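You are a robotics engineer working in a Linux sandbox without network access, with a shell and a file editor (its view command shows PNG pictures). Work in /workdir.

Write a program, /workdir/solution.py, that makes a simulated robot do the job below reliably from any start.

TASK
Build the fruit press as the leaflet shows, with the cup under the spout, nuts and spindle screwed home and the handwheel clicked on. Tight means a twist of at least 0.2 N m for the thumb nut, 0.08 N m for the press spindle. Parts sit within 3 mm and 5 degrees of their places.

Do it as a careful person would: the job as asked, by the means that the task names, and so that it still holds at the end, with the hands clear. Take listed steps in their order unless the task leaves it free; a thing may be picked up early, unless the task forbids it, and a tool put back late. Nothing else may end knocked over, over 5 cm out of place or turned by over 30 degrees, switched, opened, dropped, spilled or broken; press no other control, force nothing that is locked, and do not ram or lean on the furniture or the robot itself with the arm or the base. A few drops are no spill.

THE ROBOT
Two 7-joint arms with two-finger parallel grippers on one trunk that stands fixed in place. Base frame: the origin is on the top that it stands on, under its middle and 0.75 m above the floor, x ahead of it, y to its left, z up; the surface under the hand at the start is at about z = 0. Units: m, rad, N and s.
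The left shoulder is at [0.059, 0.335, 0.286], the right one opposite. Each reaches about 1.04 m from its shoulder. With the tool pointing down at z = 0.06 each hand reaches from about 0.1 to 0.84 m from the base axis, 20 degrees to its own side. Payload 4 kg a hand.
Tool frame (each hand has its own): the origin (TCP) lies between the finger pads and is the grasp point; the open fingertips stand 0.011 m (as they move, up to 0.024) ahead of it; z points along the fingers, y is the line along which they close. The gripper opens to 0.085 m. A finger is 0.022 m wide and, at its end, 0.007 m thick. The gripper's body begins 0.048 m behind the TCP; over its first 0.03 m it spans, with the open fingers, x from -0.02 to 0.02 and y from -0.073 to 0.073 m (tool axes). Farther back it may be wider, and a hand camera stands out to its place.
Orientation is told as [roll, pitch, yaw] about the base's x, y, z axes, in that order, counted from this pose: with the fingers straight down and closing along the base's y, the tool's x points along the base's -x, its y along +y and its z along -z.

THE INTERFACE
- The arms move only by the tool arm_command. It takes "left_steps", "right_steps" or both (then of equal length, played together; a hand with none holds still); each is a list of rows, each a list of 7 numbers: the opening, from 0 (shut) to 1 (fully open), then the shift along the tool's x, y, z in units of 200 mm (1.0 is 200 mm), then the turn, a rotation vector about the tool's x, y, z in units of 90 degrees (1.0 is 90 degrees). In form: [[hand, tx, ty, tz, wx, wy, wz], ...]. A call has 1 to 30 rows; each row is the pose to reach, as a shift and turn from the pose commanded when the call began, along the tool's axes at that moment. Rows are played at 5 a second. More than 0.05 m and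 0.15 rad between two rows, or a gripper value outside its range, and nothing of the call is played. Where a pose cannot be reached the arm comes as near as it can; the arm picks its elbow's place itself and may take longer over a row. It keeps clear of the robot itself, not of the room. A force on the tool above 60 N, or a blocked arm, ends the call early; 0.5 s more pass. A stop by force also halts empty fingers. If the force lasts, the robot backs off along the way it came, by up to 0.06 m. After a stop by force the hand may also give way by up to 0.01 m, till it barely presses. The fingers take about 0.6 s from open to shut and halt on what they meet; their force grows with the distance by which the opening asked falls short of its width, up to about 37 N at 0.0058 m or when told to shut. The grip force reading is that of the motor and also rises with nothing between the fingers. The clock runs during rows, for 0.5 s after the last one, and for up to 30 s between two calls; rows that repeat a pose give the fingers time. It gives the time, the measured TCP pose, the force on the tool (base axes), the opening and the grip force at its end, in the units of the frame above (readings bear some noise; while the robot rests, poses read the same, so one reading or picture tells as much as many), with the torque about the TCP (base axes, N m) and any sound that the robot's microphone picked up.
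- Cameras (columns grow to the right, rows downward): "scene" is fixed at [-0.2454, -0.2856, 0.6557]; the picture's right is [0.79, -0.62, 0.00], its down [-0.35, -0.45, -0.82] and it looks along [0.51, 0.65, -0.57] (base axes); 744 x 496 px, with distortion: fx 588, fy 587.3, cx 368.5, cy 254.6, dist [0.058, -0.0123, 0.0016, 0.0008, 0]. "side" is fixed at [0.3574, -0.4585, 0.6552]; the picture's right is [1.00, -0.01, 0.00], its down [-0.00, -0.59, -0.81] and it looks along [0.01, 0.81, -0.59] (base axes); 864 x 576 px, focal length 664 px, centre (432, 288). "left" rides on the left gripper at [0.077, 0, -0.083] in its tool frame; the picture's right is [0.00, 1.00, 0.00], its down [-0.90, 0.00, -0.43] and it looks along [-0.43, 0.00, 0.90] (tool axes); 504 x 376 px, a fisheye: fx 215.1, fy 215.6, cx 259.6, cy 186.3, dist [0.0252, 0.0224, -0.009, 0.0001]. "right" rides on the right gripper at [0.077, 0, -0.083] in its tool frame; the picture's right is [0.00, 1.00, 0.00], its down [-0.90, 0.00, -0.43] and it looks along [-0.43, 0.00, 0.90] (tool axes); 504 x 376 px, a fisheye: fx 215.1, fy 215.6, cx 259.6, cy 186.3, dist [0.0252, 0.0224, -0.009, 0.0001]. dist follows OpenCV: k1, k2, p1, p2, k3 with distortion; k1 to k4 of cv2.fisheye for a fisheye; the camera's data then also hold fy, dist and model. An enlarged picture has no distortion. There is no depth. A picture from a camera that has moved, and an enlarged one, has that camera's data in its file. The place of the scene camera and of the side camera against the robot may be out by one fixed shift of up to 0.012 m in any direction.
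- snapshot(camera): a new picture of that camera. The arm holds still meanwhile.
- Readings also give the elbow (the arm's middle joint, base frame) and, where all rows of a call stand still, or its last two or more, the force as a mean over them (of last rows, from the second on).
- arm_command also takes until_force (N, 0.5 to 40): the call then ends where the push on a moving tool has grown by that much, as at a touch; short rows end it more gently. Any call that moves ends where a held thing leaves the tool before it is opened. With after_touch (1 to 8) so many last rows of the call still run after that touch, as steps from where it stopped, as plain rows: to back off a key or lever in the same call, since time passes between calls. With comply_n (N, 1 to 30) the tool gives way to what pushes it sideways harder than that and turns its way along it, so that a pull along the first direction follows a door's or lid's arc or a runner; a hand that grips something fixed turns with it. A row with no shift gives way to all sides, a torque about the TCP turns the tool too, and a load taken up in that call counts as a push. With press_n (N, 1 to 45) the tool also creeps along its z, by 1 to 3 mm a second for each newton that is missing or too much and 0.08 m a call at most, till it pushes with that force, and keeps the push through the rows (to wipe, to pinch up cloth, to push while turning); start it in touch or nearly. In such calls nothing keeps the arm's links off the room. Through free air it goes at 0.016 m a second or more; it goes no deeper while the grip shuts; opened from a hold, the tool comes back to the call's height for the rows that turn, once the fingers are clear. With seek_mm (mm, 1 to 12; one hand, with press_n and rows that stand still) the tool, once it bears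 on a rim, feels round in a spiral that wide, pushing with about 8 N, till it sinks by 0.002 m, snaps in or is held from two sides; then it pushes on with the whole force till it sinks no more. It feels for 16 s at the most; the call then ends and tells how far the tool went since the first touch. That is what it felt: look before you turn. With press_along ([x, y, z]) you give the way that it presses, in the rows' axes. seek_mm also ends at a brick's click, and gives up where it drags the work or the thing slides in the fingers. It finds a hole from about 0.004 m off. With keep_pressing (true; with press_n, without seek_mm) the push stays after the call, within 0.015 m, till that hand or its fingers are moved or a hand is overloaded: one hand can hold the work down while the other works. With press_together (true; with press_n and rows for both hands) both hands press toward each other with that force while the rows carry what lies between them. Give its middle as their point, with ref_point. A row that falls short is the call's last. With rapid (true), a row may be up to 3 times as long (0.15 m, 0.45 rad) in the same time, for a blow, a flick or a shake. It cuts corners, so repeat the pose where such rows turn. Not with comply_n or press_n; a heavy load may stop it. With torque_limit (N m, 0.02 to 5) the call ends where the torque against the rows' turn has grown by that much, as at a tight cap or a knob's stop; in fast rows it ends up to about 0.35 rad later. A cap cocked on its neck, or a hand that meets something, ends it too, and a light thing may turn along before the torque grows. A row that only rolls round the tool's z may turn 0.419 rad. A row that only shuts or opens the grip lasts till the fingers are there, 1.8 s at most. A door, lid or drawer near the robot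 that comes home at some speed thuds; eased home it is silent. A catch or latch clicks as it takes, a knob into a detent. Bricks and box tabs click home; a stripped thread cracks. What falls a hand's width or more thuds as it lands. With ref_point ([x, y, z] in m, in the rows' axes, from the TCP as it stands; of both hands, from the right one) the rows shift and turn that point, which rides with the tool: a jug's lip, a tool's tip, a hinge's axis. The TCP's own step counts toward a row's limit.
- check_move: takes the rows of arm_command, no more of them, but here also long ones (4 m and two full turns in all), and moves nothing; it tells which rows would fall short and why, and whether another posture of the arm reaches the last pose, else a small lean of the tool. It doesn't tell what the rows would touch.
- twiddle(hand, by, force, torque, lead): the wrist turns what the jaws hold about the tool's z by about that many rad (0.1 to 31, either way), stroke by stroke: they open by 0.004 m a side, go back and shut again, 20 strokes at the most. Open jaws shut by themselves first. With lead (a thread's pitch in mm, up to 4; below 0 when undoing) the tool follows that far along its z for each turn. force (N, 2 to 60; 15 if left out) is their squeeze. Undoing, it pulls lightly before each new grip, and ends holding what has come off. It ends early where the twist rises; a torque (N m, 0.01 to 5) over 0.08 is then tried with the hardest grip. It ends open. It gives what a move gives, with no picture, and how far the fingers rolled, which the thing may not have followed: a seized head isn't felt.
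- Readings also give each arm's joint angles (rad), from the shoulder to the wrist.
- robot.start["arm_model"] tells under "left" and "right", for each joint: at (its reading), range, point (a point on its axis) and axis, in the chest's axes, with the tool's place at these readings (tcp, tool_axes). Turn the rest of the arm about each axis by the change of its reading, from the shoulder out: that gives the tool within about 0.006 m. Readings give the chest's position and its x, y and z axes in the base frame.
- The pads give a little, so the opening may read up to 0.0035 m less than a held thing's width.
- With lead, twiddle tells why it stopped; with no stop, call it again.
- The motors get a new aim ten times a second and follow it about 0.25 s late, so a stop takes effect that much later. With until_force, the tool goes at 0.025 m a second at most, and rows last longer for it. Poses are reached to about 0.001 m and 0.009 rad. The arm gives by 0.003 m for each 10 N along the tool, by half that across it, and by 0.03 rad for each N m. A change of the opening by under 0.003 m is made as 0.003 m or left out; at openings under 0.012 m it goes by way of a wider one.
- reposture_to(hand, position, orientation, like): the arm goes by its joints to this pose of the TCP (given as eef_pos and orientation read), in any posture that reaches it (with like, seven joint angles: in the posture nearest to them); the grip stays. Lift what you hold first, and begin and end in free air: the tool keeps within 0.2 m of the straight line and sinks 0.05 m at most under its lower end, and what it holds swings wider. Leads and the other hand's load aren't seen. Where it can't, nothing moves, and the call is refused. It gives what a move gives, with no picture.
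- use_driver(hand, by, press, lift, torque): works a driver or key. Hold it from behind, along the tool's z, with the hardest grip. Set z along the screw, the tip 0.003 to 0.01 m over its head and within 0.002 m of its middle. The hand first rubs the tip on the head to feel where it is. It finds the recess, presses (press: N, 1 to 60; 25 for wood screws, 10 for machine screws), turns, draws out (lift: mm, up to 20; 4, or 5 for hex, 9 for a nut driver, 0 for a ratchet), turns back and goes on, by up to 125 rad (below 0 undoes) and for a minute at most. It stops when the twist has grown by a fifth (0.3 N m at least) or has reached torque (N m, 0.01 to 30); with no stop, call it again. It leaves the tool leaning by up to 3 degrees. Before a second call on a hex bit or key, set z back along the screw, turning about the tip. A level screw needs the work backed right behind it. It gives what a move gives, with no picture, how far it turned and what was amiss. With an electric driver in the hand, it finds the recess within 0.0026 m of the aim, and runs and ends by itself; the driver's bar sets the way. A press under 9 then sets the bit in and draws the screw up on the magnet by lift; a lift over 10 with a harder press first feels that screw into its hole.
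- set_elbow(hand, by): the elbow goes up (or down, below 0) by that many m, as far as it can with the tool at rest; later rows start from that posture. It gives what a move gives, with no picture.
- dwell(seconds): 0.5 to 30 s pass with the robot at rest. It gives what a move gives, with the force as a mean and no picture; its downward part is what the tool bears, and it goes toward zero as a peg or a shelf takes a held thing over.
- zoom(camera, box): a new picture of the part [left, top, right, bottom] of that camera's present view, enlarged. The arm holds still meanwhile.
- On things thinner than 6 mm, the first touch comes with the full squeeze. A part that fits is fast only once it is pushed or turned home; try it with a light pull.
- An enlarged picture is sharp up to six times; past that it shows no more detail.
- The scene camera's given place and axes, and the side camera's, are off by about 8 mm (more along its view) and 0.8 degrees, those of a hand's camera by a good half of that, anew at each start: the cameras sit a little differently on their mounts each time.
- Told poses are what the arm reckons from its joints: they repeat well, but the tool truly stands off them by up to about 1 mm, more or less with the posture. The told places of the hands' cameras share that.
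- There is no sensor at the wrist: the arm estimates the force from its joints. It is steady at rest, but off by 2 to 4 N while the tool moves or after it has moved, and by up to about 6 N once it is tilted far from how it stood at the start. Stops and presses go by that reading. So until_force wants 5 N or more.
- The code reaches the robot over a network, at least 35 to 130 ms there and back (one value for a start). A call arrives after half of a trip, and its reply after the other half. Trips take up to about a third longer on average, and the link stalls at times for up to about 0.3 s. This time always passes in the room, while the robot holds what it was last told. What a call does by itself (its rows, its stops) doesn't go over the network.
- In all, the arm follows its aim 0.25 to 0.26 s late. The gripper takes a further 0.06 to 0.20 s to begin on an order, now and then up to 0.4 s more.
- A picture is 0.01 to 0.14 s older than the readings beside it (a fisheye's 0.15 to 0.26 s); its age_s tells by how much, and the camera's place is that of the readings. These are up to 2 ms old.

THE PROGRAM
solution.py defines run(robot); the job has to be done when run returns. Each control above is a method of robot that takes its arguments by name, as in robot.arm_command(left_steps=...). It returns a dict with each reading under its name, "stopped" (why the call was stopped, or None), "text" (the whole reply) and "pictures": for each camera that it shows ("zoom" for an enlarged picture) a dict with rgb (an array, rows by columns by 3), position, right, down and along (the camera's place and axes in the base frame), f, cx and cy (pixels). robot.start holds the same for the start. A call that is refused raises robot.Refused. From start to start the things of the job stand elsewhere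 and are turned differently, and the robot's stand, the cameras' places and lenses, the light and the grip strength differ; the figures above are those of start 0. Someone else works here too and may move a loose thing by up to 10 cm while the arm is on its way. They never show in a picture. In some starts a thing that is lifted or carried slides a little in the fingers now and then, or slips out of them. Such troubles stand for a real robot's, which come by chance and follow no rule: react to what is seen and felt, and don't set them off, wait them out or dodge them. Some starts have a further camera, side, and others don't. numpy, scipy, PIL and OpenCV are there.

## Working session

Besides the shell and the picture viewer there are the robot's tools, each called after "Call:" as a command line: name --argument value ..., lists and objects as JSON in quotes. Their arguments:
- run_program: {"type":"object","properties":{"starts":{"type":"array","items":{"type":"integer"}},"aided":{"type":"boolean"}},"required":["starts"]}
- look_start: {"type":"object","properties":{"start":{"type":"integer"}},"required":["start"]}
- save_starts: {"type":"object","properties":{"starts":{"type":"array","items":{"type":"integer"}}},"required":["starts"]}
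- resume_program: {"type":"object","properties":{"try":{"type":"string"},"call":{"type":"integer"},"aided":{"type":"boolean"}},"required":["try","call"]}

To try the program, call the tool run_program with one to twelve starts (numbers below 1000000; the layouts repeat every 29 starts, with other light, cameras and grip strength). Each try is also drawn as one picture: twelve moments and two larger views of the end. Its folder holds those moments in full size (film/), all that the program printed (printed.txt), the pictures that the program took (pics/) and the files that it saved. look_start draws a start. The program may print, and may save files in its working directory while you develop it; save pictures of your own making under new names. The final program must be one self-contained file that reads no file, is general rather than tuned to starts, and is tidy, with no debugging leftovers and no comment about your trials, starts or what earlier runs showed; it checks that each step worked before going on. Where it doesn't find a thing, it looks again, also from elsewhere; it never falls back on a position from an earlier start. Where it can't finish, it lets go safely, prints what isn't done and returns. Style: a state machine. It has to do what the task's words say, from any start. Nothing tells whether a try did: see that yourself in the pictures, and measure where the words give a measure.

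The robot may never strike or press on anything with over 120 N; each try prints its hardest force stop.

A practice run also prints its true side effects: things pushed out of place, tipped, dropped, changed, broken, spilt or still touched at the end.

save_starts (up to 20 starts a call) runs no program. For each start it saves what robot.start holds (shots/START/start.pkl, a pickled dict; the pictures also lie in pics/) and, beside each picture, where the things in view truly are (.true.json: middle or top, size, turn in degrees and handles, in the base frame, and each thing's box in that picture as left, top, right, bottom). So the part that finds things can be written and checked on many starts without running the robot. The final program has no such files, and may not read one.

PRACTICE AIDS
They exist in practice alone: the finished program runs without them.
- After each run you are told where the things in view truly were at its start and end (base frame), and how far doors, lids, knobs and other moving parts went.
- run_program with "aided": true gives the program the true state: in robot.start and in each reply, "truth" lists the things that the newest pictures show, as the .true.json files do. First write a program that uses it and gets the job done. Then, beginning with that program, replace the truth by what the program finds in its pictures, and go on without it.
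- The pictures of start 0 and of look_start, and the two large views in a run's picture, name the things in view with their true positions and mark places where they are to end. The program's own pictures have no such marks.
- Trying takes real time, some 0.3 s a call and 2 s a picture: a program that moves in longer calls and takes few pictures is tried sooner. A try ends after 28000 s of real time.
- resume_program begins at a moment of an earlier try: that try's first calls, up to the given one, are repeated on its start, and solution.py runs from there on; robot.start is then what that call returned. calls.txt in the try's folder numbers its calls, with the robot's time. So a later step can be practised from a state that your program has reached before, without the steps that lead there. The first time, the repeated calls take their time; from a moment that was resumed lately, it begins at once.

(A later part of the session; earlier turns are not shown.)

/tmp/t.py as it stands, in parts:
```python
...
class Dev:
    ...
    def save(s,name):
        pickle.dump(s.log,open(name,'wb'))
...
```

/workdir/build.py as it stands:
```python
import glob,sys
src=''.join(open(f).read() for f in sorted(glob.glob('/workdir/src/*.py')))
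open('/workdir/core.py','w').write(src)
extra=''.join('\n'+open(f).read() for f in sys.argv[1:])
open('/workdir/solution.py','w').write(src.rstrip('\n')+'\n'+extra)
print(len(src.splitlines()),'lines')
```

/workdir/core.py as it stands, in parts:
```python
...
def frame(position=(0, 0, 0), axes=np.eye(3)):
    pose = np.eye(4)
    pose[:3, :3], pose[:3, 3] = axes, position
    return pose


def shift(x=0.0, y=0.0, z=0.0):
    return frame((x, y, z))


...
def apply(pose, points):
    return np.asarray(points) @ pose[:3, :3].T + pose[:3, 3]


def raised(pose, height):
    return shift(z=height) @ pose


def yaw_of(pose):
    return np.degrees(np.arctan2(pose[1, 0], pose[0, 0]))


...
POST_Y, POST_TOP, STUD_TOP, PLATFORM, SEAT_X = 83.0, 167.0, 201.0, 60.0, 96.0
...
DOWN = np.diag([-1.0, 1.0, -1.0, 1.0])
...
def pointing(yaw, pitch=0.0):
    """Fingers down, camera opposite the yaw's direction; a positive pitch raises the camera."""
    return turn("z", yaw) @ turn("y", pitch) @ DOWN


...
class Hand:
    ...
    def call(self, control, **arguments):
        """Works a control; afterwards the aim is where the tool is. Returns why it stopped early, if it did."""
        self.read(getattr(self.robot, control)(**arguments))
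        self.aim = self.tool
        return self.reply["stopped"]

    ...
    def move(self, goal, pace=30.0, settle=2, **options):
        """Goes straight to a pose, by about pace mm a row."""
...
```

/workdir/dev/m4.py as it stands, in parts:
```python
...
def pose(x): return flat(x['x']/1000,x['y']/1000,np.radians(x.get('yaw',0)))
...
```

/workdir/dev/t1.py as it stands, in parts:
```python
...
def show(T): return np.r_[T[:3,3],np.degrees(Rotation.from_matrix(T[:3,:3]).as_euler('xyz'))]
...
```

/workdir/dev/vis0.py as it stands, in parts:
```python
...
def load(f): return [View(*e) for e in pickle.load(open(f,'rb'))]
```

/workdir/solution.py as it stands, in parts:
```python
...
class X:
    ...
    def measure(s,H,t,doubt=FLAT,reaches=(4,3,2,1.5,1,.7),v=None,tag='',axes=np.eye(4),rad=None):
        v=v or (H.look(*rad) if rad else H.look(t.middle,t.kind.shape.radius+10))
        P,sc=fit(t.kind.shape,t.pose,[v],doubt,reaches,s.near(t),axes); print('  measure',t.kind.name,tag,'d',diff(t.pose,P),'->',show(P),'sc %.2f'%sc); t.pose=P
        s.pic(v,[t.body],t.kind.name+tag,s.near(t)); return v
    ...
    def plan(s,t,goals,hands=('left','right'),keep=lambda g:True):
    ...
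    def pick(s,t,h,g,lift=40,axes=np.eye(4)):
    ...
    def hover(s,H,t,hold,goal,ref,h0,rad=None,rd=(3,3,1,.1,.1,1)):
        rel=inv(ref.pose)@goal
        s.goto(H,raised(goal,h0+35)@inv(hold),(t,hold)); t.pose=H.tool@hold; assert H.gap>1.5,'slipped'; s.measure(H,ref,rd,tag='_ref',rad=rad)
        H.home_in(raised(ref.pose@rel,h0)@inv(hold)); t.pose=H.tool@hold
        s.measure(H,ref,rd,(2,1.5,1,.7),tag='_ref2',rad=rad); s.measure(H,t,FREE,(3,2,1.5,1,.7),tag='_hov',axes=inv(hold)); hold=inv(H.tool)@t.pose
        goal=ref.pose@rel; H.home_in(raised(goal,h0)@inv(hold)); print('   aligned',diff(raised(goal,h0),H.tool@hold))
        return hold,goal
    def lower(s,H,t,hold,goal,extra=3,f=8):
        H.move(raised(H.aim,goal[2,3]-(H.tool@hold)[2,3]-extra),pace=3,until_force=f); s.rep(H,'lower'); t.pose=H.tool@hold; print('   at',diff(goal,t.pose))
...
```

```bash
cd /workdir && cat x0.py x1.py; cat runs/016_start34/printed.txt | tail -60; tail -5 runs/016_start34/calls.txt
```

```text
import pickle,time,os,sys
np.set_printoptions(precision=2,suppress=True,linewidth=200)
def draw(v,items,others=(),reach=1):
    im=np.ascontiguousarray(v.rgb[...,::-1]).copy()
    for shape,pose in items:
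        oth=[o for o in [*others,*items,v.gripper] if o[1] is not pose]
        m=Matches(v,shape,pose,reach,oth); ok=m.agreeing(pose)
        for u,k in zip(v.project(apply(pose,m.points)),ok): cv2.circle(im,tuple(int(a) for a in np.round(u*16)),14,(0,255,0) if k else (255,0,255),-1,cv2.LINE_AA,4)
    return im
def show(T): return np.r_[T[:3,3],np.degrees(Rotation.from_matrix(T[:3,:3]).as_euler('xyz'))]
def diff(A,B):
    d=untwist(inv(A)@B); return np.r_[d[:3],np.degrees(d[3:])]
FLAT=(8,8,1,.1,.1,5); FREE=(3,3,3,3,3,3)
class X:
    def __init__(s,robot,state=None):
        s.robot=robot; s.n=0; s.log=[]
        if state:
            st=pickle.load(open(state,'rb')); robot.start.setdefault('pictures',{})
            for h in st['lens']: robot.start['pictures'][h]=st['lens'][h][0]
        s.H={h:Hand(robot,h) for h in SHOULDERS}
        K={k.name:k for k in (STAND,LEAFLET,RACK,HOLDER,CUP,PAN,STAVE,HOOP,PLUNGER,YOKE,NUT,SPINDLE,WHEEL)}
        if state:
            for h in s.H: s.H[h].lens.error=st['lens'][h][1]
            s.T={n:Thing(K[k],p) for n,(k,p) in st['T'].items()}
        else:
            s.T=dict(stand=Thing(STAND,flat(437,73.5,183)),leaflet=Thing(LEAFLET,flat(532,50,0)),rack=Thing(RACK,flat(299,-197.5,-95)),cup=Thing(CUP,flat(194,294,0)),pan=Thing(PAN,flat(440,356,50)),
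              hoop=Thing(HOOP,flat(158,150,-51)),plunger=Thing(PLUNGER,flat(447,-131,0)),yoke=Thing(YOKE,flat(154,-106,-109)),nut0=Thing(NUT,flat(269,36,0)),nut1=Thing(NUT,flat(164,40,0)),
              spindle=Thing(SPINDLE,flat(493,-244,145,14)@turn('y',90)@shift(z=-28)),wheel=Thing(WHEEL,flat(560,-362,0)),holder=Thing(HOLDER,flat(*HOLD,0)))
            for k in range(6): s.T[f'stave{k}']=Thing(STAVE,s.T['rack'].pose@RACK_SLOTS[k])
        s.walls=np.array([[0,1,500.],[1,0,720]])
    def save(s,name):
        pickle.dump(dict(lens={h:(H.lens.data,H.lens.error) for h,H in s.H.items()},T={n:(t.kind.name,t.pose) for n,t in s.T.items()}),open('/workdir/tmp/'+name+'.pkl' if False else name+'.pkl','wb'))
        pickle.dump(s.log,open('views.pkl','wb')); print('SAVED',name,'t',max(s.H['left'].reply['time_s'],s.H['right'].reply['time_s']))
    def space(s,without=()):
        return Space(height_map([t.body for t in s.T.values() if t not in without]+[(Shape().rod(55,0,110),shift()),(Shape().prism(rectangle(200,450,-500,-330),0,110),shift())]),s.walls,{h:H.joints for h,H in s.H.items()})
    def travel(s,H,q,load=None,sp=None):
        t=time.time(); sp=sp or s.space([load[0]] if load else [])
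        skin=hand_skin(H.gap)
        if load: skin=np.r_[skin,apply(load[1],load[0].kind.shape.skin)]
        for rise,route in sp.routes(H.side,H.joints,q,skin):
            t=time.time()-t
            if rise: H.move(raised(H.aim,rise),settle=0)
            for j in route:
                a=H.joints; n=int(max(abs(j-a)[:6].max()/0.9,abs(j-a)[6]/2.5))+1
                for k in range(1,n+1):
                    st=H.swing(a+(j-a)*k/n)
                    if st: print('   SWING STOP',st); raise RuntimeError(st)
            H.move(forward(H.side,q)[2]); print('  travel',H.side,rise,len(route),'plan %.1fs'%t,'dq',abs(H.joints-q).max().round(2)); return
        raise RuntimeError('no route')
    def goto(s,H,tool,load=None):
        sp=s.space([load[0]] if load else []); r=sp.reach(H.side,tool,hand_skin(H.gap)); s.travel(H,r[0],load,sp)
    def park(s,h):
        if abs(s.H[h].joints-PARKED).max()>.05: s.travel(s.H[h],PARKED)
    def use(s,h):
        s.park('left' if h=='right' else 'right'); return s.H[h]
    def pic(s,v,items,tag,others=()):
        s.n+=1; cv2.imwrite(f'v{s.n:03d}_{tag}.png',draw(v,items,others)); s.log.append((tag,dict(v.__dict__,lens=v.lens.error.copy()),[p for _,p in items],{n:(t.kind.name,t.pose) for n,t in s.T.items()}))
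    def near(s,t): return [o.body for o in s.T.values() if o is not t and o.kind is not LEAFLET and norm(o.middle-t.middle)<t.kind.shape.radius+o.kind.shape.radius+80]
    def measure(s,H,t,doubt=FLAT,reaches=(4,3,2,1.5,1,.7),v=None,tag='',axes=np.eye(4),rad=None):
        v=v or (H.look(*rad) if rad else H.look(t.middle,t.kind.shape.radius+10))
        P,sc=fit(t.kind.shape,t.pose,[v],doubt,reaches,s.near(t),axes); print('  measure',t.kind.name,tag,'d',diff(t.pose,P),'->',show(P),'sc %.2f'%sc); t.pose=P
        s.pic(v,[t.body],t.kind.name+tag,s.near(t)); return v
    def calibrate(s,h):
        H=s.use(h); S=s.T['stand']; vs=[]; fs=[]
        b=np.degrees(np.arctan2(*(S.pose[:3,3]-SHOULDERS[h])[1::-1]))
        for yaw,pitch,dist,g in((b+60,20,330,85),(b+140,0,300,50),(b+220,25,360,20),(b+300,5,290,85)):
            R=pointing(yaw,pitch); cam=R@CAMERA_MOUNT; aim=apply(S.pose,(15,0,60)); tool=frame(aim-dist*(cam[:3,2]*.95-cam[:3,1]*-.25)-cam[:3,3],R[:3,:3])
            H.set_opening(g); s.goto(H,tool)
            vs.append(H.look(S.middle,150)); fs.append(H.look(apply(H.tool,(11,0,0)),g/2+22))
        S.pose=calibrate(H.lens,[],S.kind.shape,S.pose,vs,(10,8,6,4,3)); S.pose=calibrate(H.lens,fs,S.kind.shape,S.pose,vs,(3,2,1.5,1,1,.7))
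        print('calib',h,H.lens.error*[1,1,1,1e3,1e3,1e3],show(S.pose))
        for v in vs: s.pic(v,[S.body],'cal')
        for v in fs: s.pic(v,[v.gripper],'fin')
    def plan(s,t,goals,hands=('left','right'),keep=lambda g:True):
        t0=time.time(); sp=s.space([t]); best=None
        for h in hands:
            sp.postures={k:PARKED for k in s.H}
            for g in t.kind.grips:
                if not keep(g): continue
                skin=hand_skin(g.opening); ends=[]
                for poses in([t.pose],goals):
                    o=[]
                    for P in poses:
                        for R in t.kind.turns:
                            tool=P@R@g.tool
                            if tool[2,2]>-.3 or abs(tool[2,1])>.1: continue
                            r=sp.reach(h,tool,skin); r2=r and sp.reach(h,raised(tool,90),skin)
                            if r2: o.append((strain(r[0])+strain(r2[0])/2+max(12-min(r[1],r2[1]),0)*1.5,r[1],P,R))
                    ends.append(min(o,key=lambda e:e[0],default=None))
                if ends[0] and ends[1]:
                    c=g.cost+ends[0][0]+ends[1][0]
                    if not best or c<best[0]: best=(c,h,g,ends)
        c,h,g,e=best; print('plan',t.kind.name,h,'cost %.1f'%c,'pitch',g.pitch,'w',g.width,'room',e[0][1],e[1][1],'%.1fs'%(time.time()-t0))
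        t.pose=t.pose@e[0][3]; return h,g,e[1][2]@e[1][3]
    def rep(s,H,tag): print('  ',tag,'stop',(H.reply['stopped'] or '')[:70],'F',H.force,'gap',round(H.gap,1),'aim-err',diff(H.aim,H.tool),'z',round(H.tool[2,3],1),{k:v for k,v in H.reply.items() if 'sound' in k},'|',H.reply['text'].split('time_s')[0][:400].replace('\n',' '))
    def pick(s,t,h,g,lift=40,axes=np.eye(4)):
        H=s.use(h); H.set_opening(g.opening); s.goto(H,raised(t.pose@g.tool,80))
        d=FLAT if t.kind.symmetry!=ROUND or t.kind is SPINDLE else (8,8,1,.1,.1,.01)
        ax=frame((0,0,0),t.pose[:3,:3].T)
        s.measure(H,t,d,(8,6,4,3,2,1.5,1,.7),tag='_far',axes=ax)
        H.move(raised(t.pose@g.tool,25)); s.measure(H,t,d,tag='_near',axes=ax); H.home_in(raised(t.pose@g.tool,25))
        H.move(shift(z=-25)@H.aim,pace=5,until_force=12); s.rep(H,'down')
        H.set_opening(0); s.rep(H,'shut'); hold=inv(H.tool)@t.pose
        H.move(raised(H.aim,lift),pace=10); s.rep(H,'lift'); t.pose=H.tool@hold
        s.measure(H,t,(3,3,3,6,6,3),(8,6,4,3,2,1.5,1,.7),tag='_held',axes=g.tool); hold=inv(H.tool)@t.pose; print('   in hand',diff(inv(g.tool),hold))
        return H,hold
    def hover(s,H,t,hold,goal,ref,h0,rad=None,rd=(3,3,1,.1,.1,1)):
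        rel=inv(ref.pose)@goal
        s.goto(H,raised(goal,h0+35)@inv(hold),(t,hold)); t.pose=H.tool@hold; assert H.gap>1.5,'slipped'; s.measure(H,ref,rd,tag='_ref',rad=rad)
        H.home_in(raised(ref.pose@rel,h0)@inv(hold)); t.pose=H.tool@hold
        s.measure(H,ref,rd,(2,1.5,1,.7),tag='_ref2',rad=rad); s.measure(H,t,FREE,(3,2,1.5,1,.7),tag='_hov',axes=inv(hold)); hold=inv(H.tool)@t.pose
        goal=ref.pose@rel; H.home_in(raised(goal,h0)@inv(hold)); print('   aligned',diff(raised(goal,h0),H.tool@hold))
        return hold,goal
    def lower(s,H,t,hold,goal,extra=3,f=8):
        H.move(raised(H.aim,goal[2,3]-(H.tool@hold)[2,3]-extra),pace=3,until_force=f); s.rep(H,'lower'); t.pose=H.tool@hold; print('   at',diff(goal,t.pose))
    def release(s,H,t,g,up=45,doubt=(2,2,2,2,2,2)):
        H.set_opening(g.opening); s.rep(H,'open'); H.move(raised(H.aim,up),pace=10); s.rep(H,'up'); s.measure(H,t,doubt,(3,2,1.5,1,.7),tag='_end')
HOLD=(423,-264)
def run(robot):
    s=X(robot); T=s.T
    try:
        s.calibrate('left'); s.calibrate('right'); S=T['stand']; P=T['pan']
        def do(n,goal,ref,h0,rad,lift=40,extra=3,**k):
            t=T[n]; h,g,goal=s.plan(t,[goal],**k); H,hold=s.pick(t,h,g,lift)
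            hold,goal=s.hover(H,t,hold,goal,ref,h0,rad=(apply(goal,(0,0,rad[0])),rad[1])); s.lower(H,t,hold,goal,extra); s.release(H,t,g); print('RESULT',n,diff(goal,t.pose)); s.save('s_'+n)
        do('cup',S.pose@shift(SEAT_X,0,14),S,10,(20,70))
        do('pan',S.pose@shift(0,0,PLATFORM),S,14,(0,100))
        for k,az in enumerate((90,-90,30,-30,150,-150)): do(f'stave{k}',P.pose@turn('z',az)@shift(STAVE_RADIUS,0,4)@turn('z',90),P,22,(10,55),80)
        do('hoop',P.pose@shift(z=62),P,18,(-30,80))
        do('plunger',P.pose@shift(z=16),T['hoop'],68,(62,60))
        do('yoke',S.pose@shift(z=POST_TOP)@turn('z',90),S,40,(0,130))
    finally: s.save('end')
   shut stop  F [ 1.6 -1.4  0.5] gap 12.0 aim-err [-0.61  0.09 -0.48 -0.08  0.06  0.06] z 29.7 {} | 
   lift stop  F [ 1.  -0.8 -1. ] gap 12.0 aim-err [-0.01 -0.19 -0.58 -0.08  0.06  0.06] z 69.8 {} | 
  measure hoop _held d [-0.53  0.37  0.13 -0.32 -0.04 -0.08] -> [157.8  150.34  39.81  -0.32  -0.05   8.68] sc 1.00
   in hand [-0.25  0.43 -0.2  -0.08 -0.24  0.28]
  travel right 50 1 plan 0.2s dq 0.02
  measure pan _ref d [-0.24  0.07  0.49 -0.   -0.   -0.  ] -> [ 438.07   74.16   59.96    0.01    0.03 -176.21] sc 0.92
  measure pan _ref2 d [-0.1   0.11 -0.05 -0.   -0.    0.02] -> [ 438.19   74.05   59.91    0.01    0.03 -176.19] sc 0.89
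  measure hoop _hov d [ 0.07  0.07  0.3   0.01  0.08 -0.06] -> [438.18  74.   140.21  -0.07   0.18 123.62] sc 0.95
   aligned [-0.06  0.01  0.31 -0.05  0.16 -0.19]
   lower stop  F [ 1.  -0.9  3.1] gap 11.5 aim-err [ 0.23 -0.27 -1.88 -0.18  0.2   0.22] z 150.6 {} | 
   at [ 0.18  0.04 -1.   -0.2   0.07 -0.19]
   open stop  F [ 1.5 -0.3 -0.1] gap 22.1 aim-err [ 0.18 -0.36 -1.98 -0.17  0.03  0.22] z 150.7 {} | 
   up stop  F [ 0.  -0.6  0.8] gap 22.1 aim-err [ 0.1  -0.1   0.02 -0.18  0.09  0.22] z 193.7 {} | 
  measure hoop _end d [-0.22  0.17 -0.22  0.14 -0.24 -0.1 ] -> [438.    73.91 120.69  -0.07  -0.15 123.51] sc 0.99
RESULT hoop [-0.04  0.21 -1.22 -0.05 -0.17 -0.29]
SAVED s_hoop t 557.5
plan plunger left cost 1.5 pitch 0 w 18 room 29.0 11.0 5.0s
  travel right 0 1 plan 0.3s dq 0.02
  travel left 0 1 plan 0.1s dq 0.04
  measure plunger _far d [-0.57 -0.17 -0.68  0.   -0.    0.  ] -> [ 446.43 -131.17   -0.68    0.     -0.     -0.  ] sc 0.96
  measure plunger _near d [ 0.01  0.02 -0.66  0.    0.01  0.  ] -> [ 446.44 -131.15   -1.34    0.      0.01    0.  ] sc 0.95
   down stop  F [-0.7 -0.1  0.6] gap 33.6 aim-err [ 0.27 -0.15 -0.26  0.02  0.03  0.  ] z 83.7 {} | 
   shut stop  F [-0.9  0.5  0.6] gap 18.1 aim-err [ 0.27 -0.05 -0.36  0.02  0.03  0.  ] z 83.8 {} | 
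   lift stop  F [-0.9  1.7 -1.9] gap 18.1 aim-err [0.67 0.05 0.24 0.02 0.03 0.  ] z 123.2 {} | 
  measure plunger _held d [0.25 0.25 0.22 0.02 0.22 0.  ] -> [ 446.29 -130.8    38.27    0.03    0.23    0.  ] sc 0.93
   in hand [ 0.26  0.   -0.    0.03  0.11  0.29]
  travel left 0 1 plan 0.2s dq 0.02
  measure hoop _ref d [ 0.02 -0.1   0.01 -0.   -0.    0.05] -> [438.07  73.98 120.7   -0.07  -0.15 123.56] sc 0.91
  measure hoop _ref2 d [ 0.17  0.21 -0.28  0.    0.   -0.02] -> [437.8   74.   120.42  -0.07  -0.15 123.54] sc 0.97
  measure plunger _hov d [ 0.01  0.09  0.14  0.05 -0.1   0.  ] -> [ 437.98   73.82  143.81   -0.15   -0.1  -116.42] sc 0.95
   aligned [ 0.96  0.16 -0.52  0.16 -0.16 -0.03]
   lower stop  F [0.1 1.9 5.6] gap 18.1 aim-err [-0.24  0.52 -1.4  -0.03 -0.06 -0.06] z 159.6 {} | 
   at [ 0.52  0.49 -0.83  0.05 -0.1  -0.03]
   open stop  F [0.7 1.9 2.4] gap 34.0 aim-err [-0.15  0.47 -1.4  -0.03 -0.06 -0.06] z 159.6 {} | 
   up stop  F [-1.6  0.5 -0.1] gap 34.0 aim-err [ 0.08 -0.2   0.5  -0.03 -0.06 -0.06] z 202.7 {} | 
  measure plunger _end d [-0.52 -0.18 -0.16 -0.11  0.28  0.  ] -> [ 438.26   74.01   74.65   -0.03    0.19 -116.2 ] sc 0.87
RESULT plunger [ 0.    0.31 -0.99 -0.06  0.18 -0.03]
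SAVED s_plunger t 629.7
plan yoke left cost 0.0 pitch 0 w 30 room 26.534360613179782 29.0 0.7s
  travel left 50 1 plan 0.2s dq 0.01
  measure yoke _far d [ 0.53 -0.17 -0.91  0.    0.   -0.29] -> [ 154.34 -105.55   -0.91    0.      0.     70.71] sc 0.83
  measure yoke _near d [ 0.03  0.1  -0.12  0.   -0.01 -0.03] -> [ 154.25 -105.49   -1.03    0.     -0.     70.67] sc 0.90
   down stop  F [0.4 2.1 1.5] gap 46.0 aim-err [-0.17 -0.16  0.53  0.06 -0.21  0.14] z 24.5 {} | 
   shut stop  F [-1.1  1.9  2.1] gap 30.0 aim-err [-0.01 -0.32 -0.47  0.17 -0.16  0.15] z 25.5 {} | 
   lift stop  F [-1.3  0.  -0.3] gap 30.0 aim-err [-0.27 -0.44  0.22  0.06 -0.21  0.14] z 64.8 {} | 
  measure yoke _held d [-0.01 -0.87 -0.55  0.05 -0.1  -0.08] -> [ 155.23 -105.55   37.73    0.16   -0.16   70.6 ] sc 0.89
   in hand [ 0.11 -0.13 -0.78  0.05  0.01  0.24]
  travel left 50 1 plan 0.3s dq 0.02
  measure stand _ref d [ 0.5   0.67  0.19 -0.01 -0.   -0.31] -> [ 437.19   73.46    1.31   -0.12    0.19 -176.86] sc 0.88
  measure stand _ref2 d [ 0.    0.04 -0.27 -0.01  0.01 -0.03] -> [ 437.19   73.42    1.04   -0.14    0.19 -176.89] sc 0.90
  measure yoke _hov d [ 0.    0.01  0.33  0.05 -0.37 -0.09] -> [436.85  73.35 208.96   0.21  -0.64 -87.34] sc 0.87
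   aligned [ 0.39 -0.24 -0.88 -0.38  0.2  -0.05]
   lower stop  F [-0.4  2.1 -1.2] gap 30.0 aim-err [0.16 0.15 0.22 0.09 0.1  0.06] z 192.2 {} | 
   at [-0.12 -0.11 -2.58 -0.38  0.03 -0.05]
   open stop  F [-2.3  1.2  0.3] gap 45.6 aim-err [ 0.06  0.34 -0.28  0.09  0.1   0.06] z 192.7 {} | 
   up stop  F [-0.8  0.7  1.3] gap 45.6 aim-err [ 0.27  0.15 -0.08  0.09  0.1   0.06] z 237.5 {} | 
  measure yoke _end d [ 0.14  0.23 -0.52 -0.01 -0.18  0.11] -> [436.78  72.99 164.93  -0.19  -0.02 -86.83] sc 0.94
RESULT yoke [ 0.02  0.12 -3.11 -0.39 -0.15  0.06]
SAVED s_yoke t 687.6
SAVED end t 687.6
422 680.3 s arm_command
423 684.3 s arm_command
424 685.6 s arm_command
425 687.6 s arm_command
426 687.7 s zoom
```

```bash
cd /workdir && ls runs/016_start34 | head -30; ls runs/016_start34/film; ls pics shots/0 shots/0/pics; python3 -c "
import pickle
s=pickle.load(open('shots/0/start.pkl','rb'))
print(s.keys()); print(s['text'][:3000])"
```

```text
calls.txt
end.pkl
film
film.png
pics
printed.txt
s_cup.pkl
s_hoop.pkl
s_pan.pkl
s_plunger.pkl
s_stave0.pkl
s_stave1.pkl
s_stave2.pkl
s_stave3.pkl
s_stave4.pkl
s_stave5.pkl
s_yoke.pkl
solution.py
v001_cal.png
v002_cal.png
v003_cal.png
v004_cal.png
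v005_fin.png
v006_fin.png
v007_fin.png
v008_fin.png
v009_cal.png
v010_cal.png
v011_cal.png
v012_cal.png
00_0s.png
01_32s.png
02_59s.png
03_108s.png
04_134s.png
05_171s.png
06_215s.png
07_265s.png
08_335s.png
09_470s.png
10_583s.png
11_688s.png
pics:

shots/0:
pics
start.pkl

shots/0/pics:
000_left.json
000_left.png
000_left.true.json
000_right.json
000_right.png
000_right.true.json
000_scene.json
000_scene.png
000_scene.true.json
000_side.json
000_side.png
000_side.true.json
dict_keys(['stopped', 'text', 'time_s', 'left_eef_pos', 'left_orientation', 'left_force', 'left_wrist_torque', 'left_finger_gap', 'left_finger_force', 'left_joint angles', 'left_elbow', 'right_eef_pos', 'right_orientation', 'right_force', 'right_wrist_torque', 'right_finger_gap', 'right_finger_force', 'right_joint angles', 'right_elbow', 'chest position', 'chest axes', 'pictures', 'arm_model'])
time_s: 0.0
left_eef_pos: [0.3514, 0.4927, 0.3656]
left_orientation: [0.0, 0.0, 0.0]
left_force: [0.0, 0.0, 0.0]
left_wrist_torque: [0.0, 0.0, 0.0]
left_finger_gap: 0.0852
left_finger_force: 0.0
left_joint angles: [-0.229, 0.044, 0.304, 1.627, -0.014, 1.473, -2.609]
left_elbow: [0.079, 0.3399, 0.7061]
right_eef_pos: [0.451, 0.0901, 0.298]
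right_orientation: [0.0, 0.0, 0.0]
right_force: [0.0, 0.0, 0.0]
right_wrist_torque: [0.0, 0.0, 0.0]
right_finger_gap: 0.0852
right_finger_force: 0.1
right_joint angles: [0.819, 0.665, 0.0, 0.937, 0.0, 1.539, 2.323]
right_elbow: [0.2409, -0.1441, 0.6172]
chest position: [-0.0001, 0.0001, 0.2859]
chest axes: [[1.0, 0.0, 0.0], [0.0, 1.0, 0.0], [0.0, 0.0, 1.0]]
```

View /workdir/start0/pics/000_side.png

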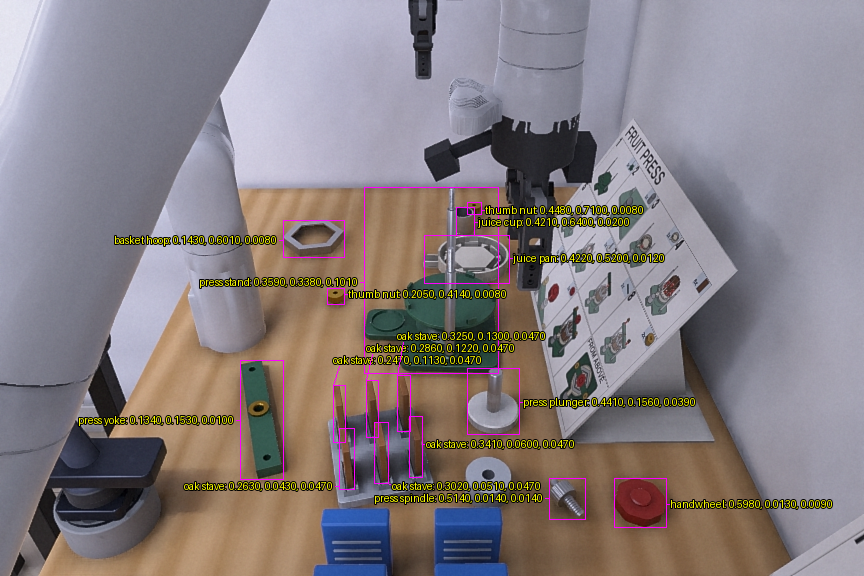

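```bash
cd /workdir && cat > x1.py <<'EOF'
HOLD=(423,-264)
def run(robot):
    s=X(robot,'/workdir/runs/016_start34/end.pkl'); T=s.T
    try:
        S=T['stand']; Y=T['yoke']
        t=T['nut0']; goal=Y.pose@shift(POST_Y,0,16)
        h,g,goal=s.plan(t,[goal],keep=lambda g:True); H,hold=s.pick(t,h,g,40)
        hold,goal=s.hover(H,t,hold,goal,Y,28,rad=(apply(goal,(0,0,0)),70))
        s.lower(H,t,hold,goal,3)
        s.save('s_low')
        print(H.joints)
        for k in range(6):
            z=H.tool[2,3]
            H.call('twiddle',hand=h,by=6.3,lead=1.25,torque=0.3); print('TW',H.reply['stopped'],'|',H.reply['text'][:900].replace('\n',' ')); print('dz',H.tool[2,3]-z,H.gap,H.force)
            s.measure(H,t,(1,1,3,1,1,.01),(3,2,1.5,1,.7),tag='_tw')
    finally: s.save('end')
EOF
python3 build.py x0.py x1.py
```

```text
839 lines
```

Call:
resume_program --try "016_start34" --call 426 --aided true

```text
start 34: the program ran to its end; ended at 937 s after 43 calls; force stops 0; side effects: none; picture: runs/017_start34/film.png
truly, at the start (base frame, m): press stand middle [0.407, 0.072, 0.101], turned -87.0 degrees; juice cup middle [0.194, 0.294, 0.02], turned -131.0 degrees; juice pan middle [0.447, 0.364, 0.012], turned 140.0 degrees; oak stave middle [0.262, -0.158, 0.047], turned -95.0 degrees; oak stave middle [0.256, -0.23, 0.047], turned -95.0 degrees; oak stave middle [0.302, -0.162, 0.047], turned -95.0 degrees; oak stave middle [0.296, -0.233, 0.047], turned -95.0 degrees; oak stave middle [0.342, -0.165, 0.047], turned -95.0 degrees; oak stave middle [0.336, -0.237, 0.047], turned -95.0 degrees; basket hoop middle [0.158, 0.15, 0.008], turned -81.0 degrees; press plunger middle [0.447, -0.131, 0.039], turned -91.0 degrees; press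 yoke middle [0.154, -0.106, 0.01], turned -109.0 degrees; thumb nut middle [0.164, 0.04, 0.008], turned -141.0 degrees; thumb nut middle [0.269, 0.036, 0.008], turned 114.0 degrees; press spindle middle [0.493, -0.244, 0.014], turned -35.0 degrees; handwheel middle [0.56, -0.362, 0.009], turned 116.0 degrees
truly, at the end (base frame, m): press stand middle [0.408, 0.072, 0.101], turned -87.0 degrees; juice cup middle [0.342, 0.07, 0.033], turned -69.0 degrees; juice pan middle [0.426, 0.073, 0.072], turned -86.0 degrees; oak stave middle [0.441, 0.035, 0.099], turned 4.0 degrees; oak stave middle [0.402, 0.092, 0.099], turned 63.0 degrees; oak stave middle [0.436, 0.114, 0.099], turned -176.0 degrees; oak stave middle [0.475, 0.056, 0.099], turned -117.0 degrees; oak stave middle [0.406, 0.052, 0.099], turned -56.0 degrees; oak stave middle [0.472, 0.096, 0.099], turned -57.0 degrees; basket hoop middle [0.438, 0.074, 0.129], turned 33.0 degrees; press plunger middle [0.439, 0.074, 0.115], turned 153.0 degrees; press yoke middle [0.437, 0.073, 0.176], turned 93.0 degrees; thumb nut middle [0.164, 0.04, 0.008], turned -141.0 degrees; thumb nut middle [0.442, -0.009, 0.19], turned 14.0 degrees; press spindle middle [0.493, -0.244, 0.014], turned -35.0 degrees; handwheel middle [0.56, -0.362, 0.009], turned 116.0 degrees
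ht_finger_gap: 0.0221 right_finger_force: 0.1 right_joint angles: [0.017, -0.154, 0.016, 0.705, 0.0, 1.295, 0.003] right_elbow: [-0.0041, -0.3362, 0.7021] chest position: [-0.0001, 0.0, 0.2857] chest axes: [[1.0, 0.0, 0.0], [0.0, 1.0, 0.0], [0.0, 0.0, 1.0]] fingers rolled: 6.301 strokes: 4
dz -1.3999999999999773 40.300000000000004 [-0.7 -0.7  3.3]
  measure nut _tw d [-0.01 -0.02 -1.27 -0.01 -0.06  0.  ] -> [441.68  -9.49 184.44   0.04   0.03 -86.92] sc 0.83
TW None | time_s: 903.3 left_eef_pos: [0.4424, -0.0091, 0.2076] left_orientation: [0.035, 0.04, 1.515] left_force: [-1.5, 1.4, 1.7] left_mean force: [-1.29, 1.58, 1.63] left_wrist_torque: [-0.26, -0.08, -0.04] left_finger_gap: 0.0397 left_finger_force: 0.0 left_joint angles: [0.438, 0.604, -0.428, 1.408, 0.199, 1.178, 0.754] left_elbow: [0.277, 0.2349, 0.6341] right_eef_pos: [0.4591, -0.3299, 0.8845] right_orientation: [0.002, 1.293, -3.138] right_force: [1.7, -0.6, 1.3] right_mean force: [1.7, -0.66, 1.38] right_wrist_torque: [-0.27, -0.01, -0.24] right_finger_gap: 0.0221 right_finger_force: 0.0 right_joint angles: [0.017, -0.154, 0.016, 0.705, 0.0, 1.295, 0.003] right_elbow: [-0.0041, -0.3362, 0.7021] chest position: [-0.0001, 0.0, 0.2857] chest axes: [[1.0, 0.0, 0.0], [0.0, 1.0, 0.0], [0.0, 0.0, 1.0]] fingers rolled: 6.301 strokes: 4
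dz -1.8000000000000114 39.699999999999996 [-1.5  1.4  1.7]
  measure nut _tw d [ 0.12  0.18 -1.52 -0.03  0.01  0.  ] -> [441.86  -9.6  182.92   0.01   0.04 -86.92] sc 0.86
TW None | time_s: 936.8 left_eef_pos: [0.4423, -0.0088, 0.2066] left_orientation: [0.031, 0.046, 1.505] left_force: [0.0, 2.8, 1.4] left_mean force: [0.11, 2.73, 1.2] left_wrist_torque: [-0.39, 0.17, -0.07] left_finger_gap: 0.0403 left_finger_force: 0.0 left_joint angles: [0.405, 0.611, -0.482, 1.417, 0.232, 1.171, 0.738] left_elbow: [0.282, 0.241, 0.6321] right_eef_pos: [0.4591, -0.3299, 0.8845] right_orientation: [0.002, 1.293, -3.138] right_force: [1.4, -0.7, 1.4] right_mean force: [1.46, -0.63, 1.5] right_wrist_torque: [-0.24, 0.01, -0.17] right_finger_gap: 0.0221 right_finger_force: 0.1 right_joint angles: [0.017, -0.154, 0.016, 0.705, 0.0, 1.295, 0.003] right_elbow: [-0.0041, -0.3362, 0.7021] chest position: [-0.0001, 0.0, 0.2857] chest axes: [[1.0, 0.0, 0.0], [0.0, 1.0, 0.0], [0.0, 0.0, 1.0]] fingers rolled: 6.301 strokes: 4
dz -1.0 40.300000000000004 [0.  2.8 1.4]
  measure nut _tw d [-0.03 -0.07 -1.19  0.01 -0.02  0.  ] -> [441.8   -9.57 181.73   0.02   0.02 -86.92] sc 0.87
SAVED end t 936.8
```

```bash
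cd /workdir && cut -c1-420 runs/017_start34/printed.txt; cat runs/017_start34/calls.txt | tail -45; grep -o "fingers rolled.*" runs/017_start34/printed.txt
```

```text
plan nut left cost 7.5 pitch 0 w 27.6 room 26.0 7.0 5.1s
  travel left 0 1 plan 0.1s dq 0.01
  measure nut _far d [-0.58  0.31 -0.01  0.    0.   -0.  ] -> [268.42  36.31  -0.01   0.     0.     0.  ] sc 0.89
  measure nut _near d [-0.27  0.03  0.    0.    0.   -0.  ] -> [268.15  36.34  -0.01   0.     0.     0.  ] sc 0.88
   down stop  F [0.2 1.  1.5] gap 42.8 aim-err [-0.02 -0.44 -0.22  0.12 -0.   -0.  ] z 26.3 {} | 
   shut stop  F [0.1 1.1 1.7] gap 26.9 aim-err [-0.02 -0.44 -0.12  0.12 -0.   -0.  ] z 26.2 {} | 
   lift stop  F [-0.2 -0.2 -1.2] gap 26.9 aim-err [ 0.08 -0.04 -0.42  0.12 -0.   -0.  ] z 66.5 {} | 
  measure nut _held d [ 0.19 -0.36  0.48 -0.09  0.18  0.  ] -> [268.24  36.39  40.77  -0.09   0.18   0.  ] sc 0.82
   in hand [-0.04  0.04  0.74  0.02  0.35  0.12]
  travel left 50 1 plan 0.1s dq 0.01
  measure yoke _ref d [-0.39 -0.29 -0.08  0.    0.   -0.05] -> [436.47  73.37 164.85  -0.19  -0.02 -86.88] sc 0.96
  measure yoke _ref2 d [ 0.22  0.04 -0.13 -0.    0.    0.07] -> [436.52  73.15 164.73  -0.19  -0.02 -86.81] sc 0.97
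  measure nut _hov d [-0.08 -0.03  0.04  0.    0.08 -0.  ] -> [440.83  -9.27 208.71  -0.15   0.03 -86.92] sc 0.86
   aligned [ 0.17  0.3  -0.34 -0.01  0.05 -0.11]
   lower stop stopped in row 10 (left hand): the force on the tool changed by as muc F [-1.7  1.2  2.5] gap 26.9 aim-err [ 0.  0. -0.  0. -0. -0.] z 214.7 {} | 
   at [-0.81  0.58  8.26  0.1   0.05 -0.11]
SAVED s_low t 751.5
[ 0.73  0.55  0.02  1.42 -0.02  1.17 -2.33]
TW None | time_s: 773.8 left_eef_pos: [0.442, -0.009, 0.2131] left_orientation: [0.011, 0.014, 1.609] left_force: [-0.4, 0.5, 0.7] left_mean force: [-0.5, 0.57, 0.89] left_wrist_torque: [-0.13, -0.13, -0.12] left_finger_gap: 0.0403 left_finger_force: 0.1 left_joint angles: [0.37, 0.627, -0.593, 1.403, 0.34, 1.211, 0.541] left_elbow: [0.29, 0.2482, 0.6289] right_eef_pos: [0.4591, -0.3298, 0.8845] right_orientation: [0
dz -1.599999999999966 40.300000000000004 [-0.4  0.5  0.7]
  measure nut _tw d [ 0.35  0.05 -1.2   0.04  0.07 -0.  ] -> [441.82  -9.22 187.81  -0.06   0.1  -86.92] sc 0.83
TW None | time_s: 806.2 left_eef_pos: [0.442, -0.0091, 0.2118] left_orientation: [0.017, 0.019, 1.574] left_force: [0.3, -0.7, 1.6] left_mean force: [0.25, -0.63, 1.66] left_wrist_torque: [0.31, 0.1, -0.16] left_finger_gap: 0.0397 left_finger_force: 0.0 left_joint angles: [0.415, 0.611, -0.501, 1.403, 0.272, 1.199, 0.628] left_elbow: [0.281, 0.239, 0.632] right_eef_pos: [0.4591, -0.3299, 0.8845] right_orientation: [0
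dz -1.3000000000000398 39.699999999999996 [ 0.3 -0.7  1.6]
  measure nut _tw d [ 0.16 -0.09 -1.01  0.07  0.   -0.  ] -> [441.73  -9.38 186.8    0.01   0.11 -86.92] sc 0.89
TW None | time_s: 838.7 left_eef_pos: [0.4421, -0.0084, 0.2108] left_orientation: [0.021, 0.026, 1.557] left_force: [0.3, 0.8, 1.5] left_mean force: [0.26, 0.68, 1.54] left_wrist_torque: [-0.14, 0.18, -0.06] left_finger_gap: 0.0397 left_finger_force: 0.1 left_joint angles: [0.435, 0.6, -0.454, 1.408, 0.236, 1.187, 0.677] left_elbow: [0.276, 0.236, 0.6341] right_eef_pos: [0.4591, -0.3299, 0.8845] right_orientation: [0
dz -1.0 39.699999999999996 [0.3 0.8 1.5]
  measure nut _tw d [ 0.12 -0.04 -1.09  0.04 -0.02  0.  ] -> [441.7   -9.5  185.71   0.05   0.09 -86.92] sc 0.87
TW None | time_s: 870.8 left_eef_pos: [0.4421, -0.0091, 0.2094] left_orientation: [0.028, 0.033, 1.536] left_force: [-0.7, -0.7, 3.3] left_mean force: [-0.68, -0.6, 2.96] left_wrist_torque: [0.19, 0.05, -0.13] left_finger_gap: 0.0403 left_finger_force: 0.0 left_joint angles: [0.442, 0.6, -0.435, 1.408, 0.213, 1.18, 0.719] left_elbow: [0.2759, 0.2351, 0.6341] right_eef_pos: [0.4592, -0.3298, 0.8845] right_orientation:
dz -1.3999999999999773 40.300000000000004 [-0.7 -0.7  3.3]
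  measure nut _tw d [-0.01 -0.02 -1.27 -0.01 -0.06  0.  ] -> [441.68  -9.49 184.44   0.04   0.03 -86.92] sc 0.83
TW None | time_s: 903.3 left_eef_pos: [0.4424, -0.0091, 0.2076] left_orientation: [0.035, 0.04, 1.515] left_force: [-1.5, 1.4, 1.7] left_mean force: [-1.29, 1.58, 1.63] left_wrist_torque: [-0.26, -0.08, -0.04] left_finger_gap: 0.0397 left_finger_force: 0.0 left_joint angles: [0.438, 0.604, -0.428, 1.408, 0.199, 1.178, 0.754] left_elbow: [0.277, 0.2349, 0.6341] right_eef_pos: [0.4591, -0.3299, 0.8845] right_orientatio
dz -1.8000000000000114 39.699999999999996 [-1.5  1.4  1.7]
  measure nut _tw d [ 0.12  0.18 -1.52 -0.03  0.01  0.  ] -> [441.86  -9.6  182.92   0.01   0.04 -86.92] sc 0.86
TW None | time_s: 936.8 left_eef_pos: [0.4423, -0.0088, 0.2066] left_orientation: [0.031, 0.046, 1.505] left_force: [0.0, 2.8, 1.4] left_mean force: [0.11, 2.73, 1.2] left_wrist_torque: [-0.39, 0.17, -0.07] left_finger_gap: 0.0403 left_finger_force: 0.0 left_joint angles: [0.405, 0.611, -0.482, 1.417, 0.232, 1.171, 0.738] left_elbow: [0.282, 0.241, 0.6321] right_eef_pos: [0.4591, -0.3299, 0.8845] right_orientation: [
dz -1.0 40.300000000000004 [0.  2.8 1.4]
  measure nut _tw d [-0.03 -0.07 -1.19  0.01 -0.02  0.  ] -> [441.8   -9.57 181.73   0.02   0.02 -86.92] sc 0.87
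SAVED end t 936.8
425 687.6 s arm_command
426 687.7 s zoom
427 694.0 s arm_command
428 701.4 s reposture_to
429 708.4 s reposture_to
430 710.2 s arm_command
431 710.3 s zoom
432 711.8 s arm_command
433 711.8 s zoom
434 713.1 s arm_command
435 714.2 s arm_command
436 715.4 s arm_command
437 716.5 s arm_command
438 717.7 s arm_command
439 719.6 s arm_command
440 721.0 s arm_command
441 723.0 s arm_command
442 723.0 s zoom
443 724.4 s arm_command
444 731.7 s reposture_to
445 738.9 s reposture_to
446 740.3 s arm_command
447 740.3 s zoom
448 741.8 s arm_command
449 742.9 s arm_command
450 743.0 s zoom
451 743.1 s zoom
452 744.4 s arm_command
453 745.5 s arm_command
454 746.7 s arm_command
455 747.8 s arm_command
456 749.0 s arm_command
457 751.5 s arm_command
458 773.8 s twiddle
459 773.8 s zoom
460 806.2 s twiddle
461 806.3 s zoom
462 838.7 s twiddle
463 838.8 s zoom
464 870.8 s twiddle
465 870.8 s zoom
466 903.3 s twiddle
467 903.4 s zoom
468 936.8 s twiddle
469 936.8 s zoom
fingers rolled: 6.301 strokes: 3
fingers rolled: 6.301 strokes: 4
fingers rolled: 6.301 strokes: 4
fingers rolled: 6.301 strokes: 4
fingers rolled: 6.301 strokes: 4
fingers rolled: 6.301 strokes: 4
```

```bash
cd /workdir && cat > x1.py <<'EOF'
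HOLD=(423,-264)
def tw(s,H,t,by,lead,torque,**k):
    z=H.tool[2,3]; t0=H.reply['time_s']
    H.call('twiddle',hand=H.side,by=by,lead=lead,torque=torque,**k); x=H.reply['text']
    print('TW',H.reply['stopped'],'|',x.split('time_s')[0],'|',x.split('chest axes')[1][54:].replace('\n',' ')); print('   dz %.1f'%(H.tool[2,3]-z),'dt %.0f'%(H.reply['time_s']-t0),H.gap,H.force,show(H.tool@DOWN),H.joints,[k for k in H.reply if k not in s.keys])
    s.measure(H,t,(1,1,5,1,1,.01),(6,4,3,2,1.5,1,.7),tag='_tw')
def run(robot):
    s=X(robot,'/workdir/runs/017_start34/end.pkl'); T=s.T; s.keys=set(robot.start)
    try:
        S=T['stand']; Y=T['yoke']; H=s.H['left']; t=T['nut0']
        H.move(frame(H.tool[:3,3],pointing(yaw_of(H.tool@DOWN))[:3,:3]))
        tw(s,H,t,12,1.25,.3)
        H.opening=H.gap; H.move(raised(H.aim,50))
        s.measure(H,Y,FREE,tag='y')
        t=T['nut1']; goal=Y.pose@shift(-POST_Y,0,16)
        h,g,goal=s.plan(t,[goal],keep=lambda g:True); H,hold=s.pick(t,h,g,40)
        hold,goal=s.hover(H,t,hold,goal,Y,28,rad=(apply(goal,(0,0,0)),70))
        s.lower(H,t,hold,goal,3)
        s.save('s_low')
        print(H.joints)
        tw(s,H,t,31,1.25,.3)
        tw(s,H,t,31,1.25,.3)
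        H.opening=H.gap; H.move(raised(H.aim,50))
        s.measure(H,Y,FREE,tag='y')
    finally: s.save('end')
EOF
python3 build.py x0.py x1.py
```

```text
839 lines
```

Call:
resume_program --try "017_start34" --call 469 --aided true

```text
start 34: the program ran to its end; ended at 1024 s after 44 calls; force stops 0; side effects: fp nut0 is still touched; picture: runs/018_start34/film.png
truly, at the start (base frame, m): press stand middle [0.407, 0.072, 0.101], turned -87.0 degrees; juice cup middle [0.194, 0.294, 0.02], turned -131.0 degrees; juice pan middle [0.447, 0.364, 0.012], turned 140.0 degrees; oak stave middle [0.262, -0.158, 0.047], turned -95.0 degrees; oak stave middle [0.256, -0.23, 0.047], turned -95.0 degrees; oak stave middle [0.302, -0.162, 0.047], turned -95.0 degrees; oak stave middle [0.296, -0.233, 0.047], turned -95.0 degrees; oak stave middle [0.342, -0.165, 0.047], turned -95.0 degrees; oak stave middle [0.336, -0.237, 0.047], turned -95.0 degrees; basket hoop middle [0.158, 0.15, 0.008], turned -81.0 degrees; press plunger middle [0.447, -0.131, 0.039], turned -91.0 degrees; press yoke middle [0.154, -0.106, 0.01], turned -109.0 degrees; thumb nut middle [0.164, 0.04, 0.008], turned -141.0 degrees; thumb nut middle [0.269, 0.036, 0.008], turned 114.0 degrees; press spindle middle [0.493, -0.244, 0.014], turned -35.0 degrees; handwheel middle [0.56, -0.362, 0.009], turned 116.0 degrees
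truly, at the end (base frame, m): press stand middle [0.407, 0.072, 0.101], turned -86.0 degrees; juice cup middle [0.342, 0.07, 0.033], turned -68.0 degrees; juice pan middle [0.425, 0.074, 0.072], turned -86.0 degrees; oak stave middle [0.441, 0.035, 0.099], turned 4.0 degrees; oak stave middle [0.401, 0.092, 0.099], turned 64.0 degrees; oak stave middle [0.435, 0.115, 0.099], turned -176.0 degrees; oak stave middle [0.474, 0.057, 0.099], turned -116.0 degrees; oak stave middle [0.405, 0.052, 0.099], turned -56.0 degrees; basket hoop middle [0.438, 0.074, 0.129], turned 34.0 degrees; press plunger middle [0.438, 0.074, 0.115], turned 154.0 degrees; press yoke middle [0.437, 0.073, 0.176], turned 93.0 degrees; thumb nut middle [0.432, 0.157, 0.196], turned -16.0 degrees; thumb nut middle [0.442, -0.009, 0.19], turned 3.0 degrees; press spindle middle [0.493, -0.244, 0.014], turned -35.0 degrees; handwheel middle [0.56, -0.362, 0.009], turned 116.0 degrees; leaflet middle [0.632, 0.02, 0.133], turned -90.0 degrees
top  F [-0.7  1.7  1.1] gap 27.5 aim-err [-0.   -0.12  0.82 -0.18  0.13  0.1 ] z 66.9 {} | 
  measure nut _held d [ 1.02  0.16 -1.08 -0.39 -2.36  0.04] -> [163.77  41.12  38.42  -0.39  -2.36  15.05] sc 0.86
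   in hand [ 1.06 -0.33 -0.43 -0.66 -2.34  0.44]
  travel left 50 1 plan 0.1s dq 0.01
  measure yoke _ref d [-0.33  0.31  0.1  -0.    0.    0.01] -> [437.11  73.11 164.03  -0.36  -0.76 -86.96] sc 0.90
  measure yoke _ref2 d [-0.   -0.02  0.08  0.    0.    0.  ] -> [437.09  73.11 164.1   -0.36  -0.76 -86.95] sc 0.95
  measure nut _hov d [ 0.29 -0.01 -0.35 -0.04 -0.58 -0.  ] -> [432.84 156.99 207.06   0.26   0.15  93.03] sc 0.90
   aligned [-0.14  0.15  0.08 -0.04 -0.15 -0.04]
   lower stop stopped in row 9 (left hand): the force on the tool changed by as much F [-1.1  1.8  2. ] gap 27.5 aim-err [ 0. -0.  0. -0. -0.  0.] z 216.4 {} | 
   at [ 0.63 -0.19  8.8  -0.15 -0.15 -0.12]
SAVED s_low t 996.6
[ 0.2   0.29 -0.02  1.86 -0.32  0.95  1.48]
TW the arm was blocked (upper arm on something outside); the commanded pose is now the measured one |  |  1.0]] hardest press of base, trunk or arm so far: 52 N stops so far: 1 stopped: the arm was blocked (upper arm on something outside); the commanded pose is now the measured one fingers rolled: 2.269 strokes: 2
   dz 0.8 dt 9 27.900000000000002 [-0.3  1.2  1.1] [432.7  160.9  217.2   -9.63  -9.91 -42.8 ] [-0.58  0.62 -1.28  1.84  0.47  0.99  3.07] ['the left upper arm leant on something, up to 58 N', 'hardest press of base, trunk or arm so far', 'stops so far', 'fingers rolled', 'strokes']
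  measure nut _tw d [-0.32  0.37  0.88 -0.09 -0.17  0.  ] -> [432.62 156.63 188.68   0.11   0.44  92.93] sc 0.86
TW the arm was blocked (upper arm on something outside); the commanded pose is now the measured one |  |  1.0]] hardest press of base, trunk or arm so far: 57 N stops so far: 2 stopped: the arm was blocked (upper arm on something outside); the commanded pose is now the measured one fingers rolled: 2.862 strokes: 2
   dz 2.9 dt 17 27.3 [-0.8  2.   0.3] [432.   160.7  220.1   -6.82 -10.31 -46.98] [-0.58  0.62 -1.32  1.84  0.54  1.01  3.07] ['the left upper arm leant on something, up to 59 N', 'hardest press of base, trunk or arm so far', 'stops so far', 'fingers rolled', 'strokes']
  measure nut _tw d [-0.06  0.09 -0.26 -0.04 -0.1   0.  ] -> [432.54 156.56 188.42   0.08   0.33  92.93] sc 0.84
  measure yoke y d [ 1.89 -0.63  0.03 -0.76  0.8   0.05] -> [436.56  71.19 164.16  -1.12   0.04 -86.92] sc 1.00
SAVED end t 1023.6
```

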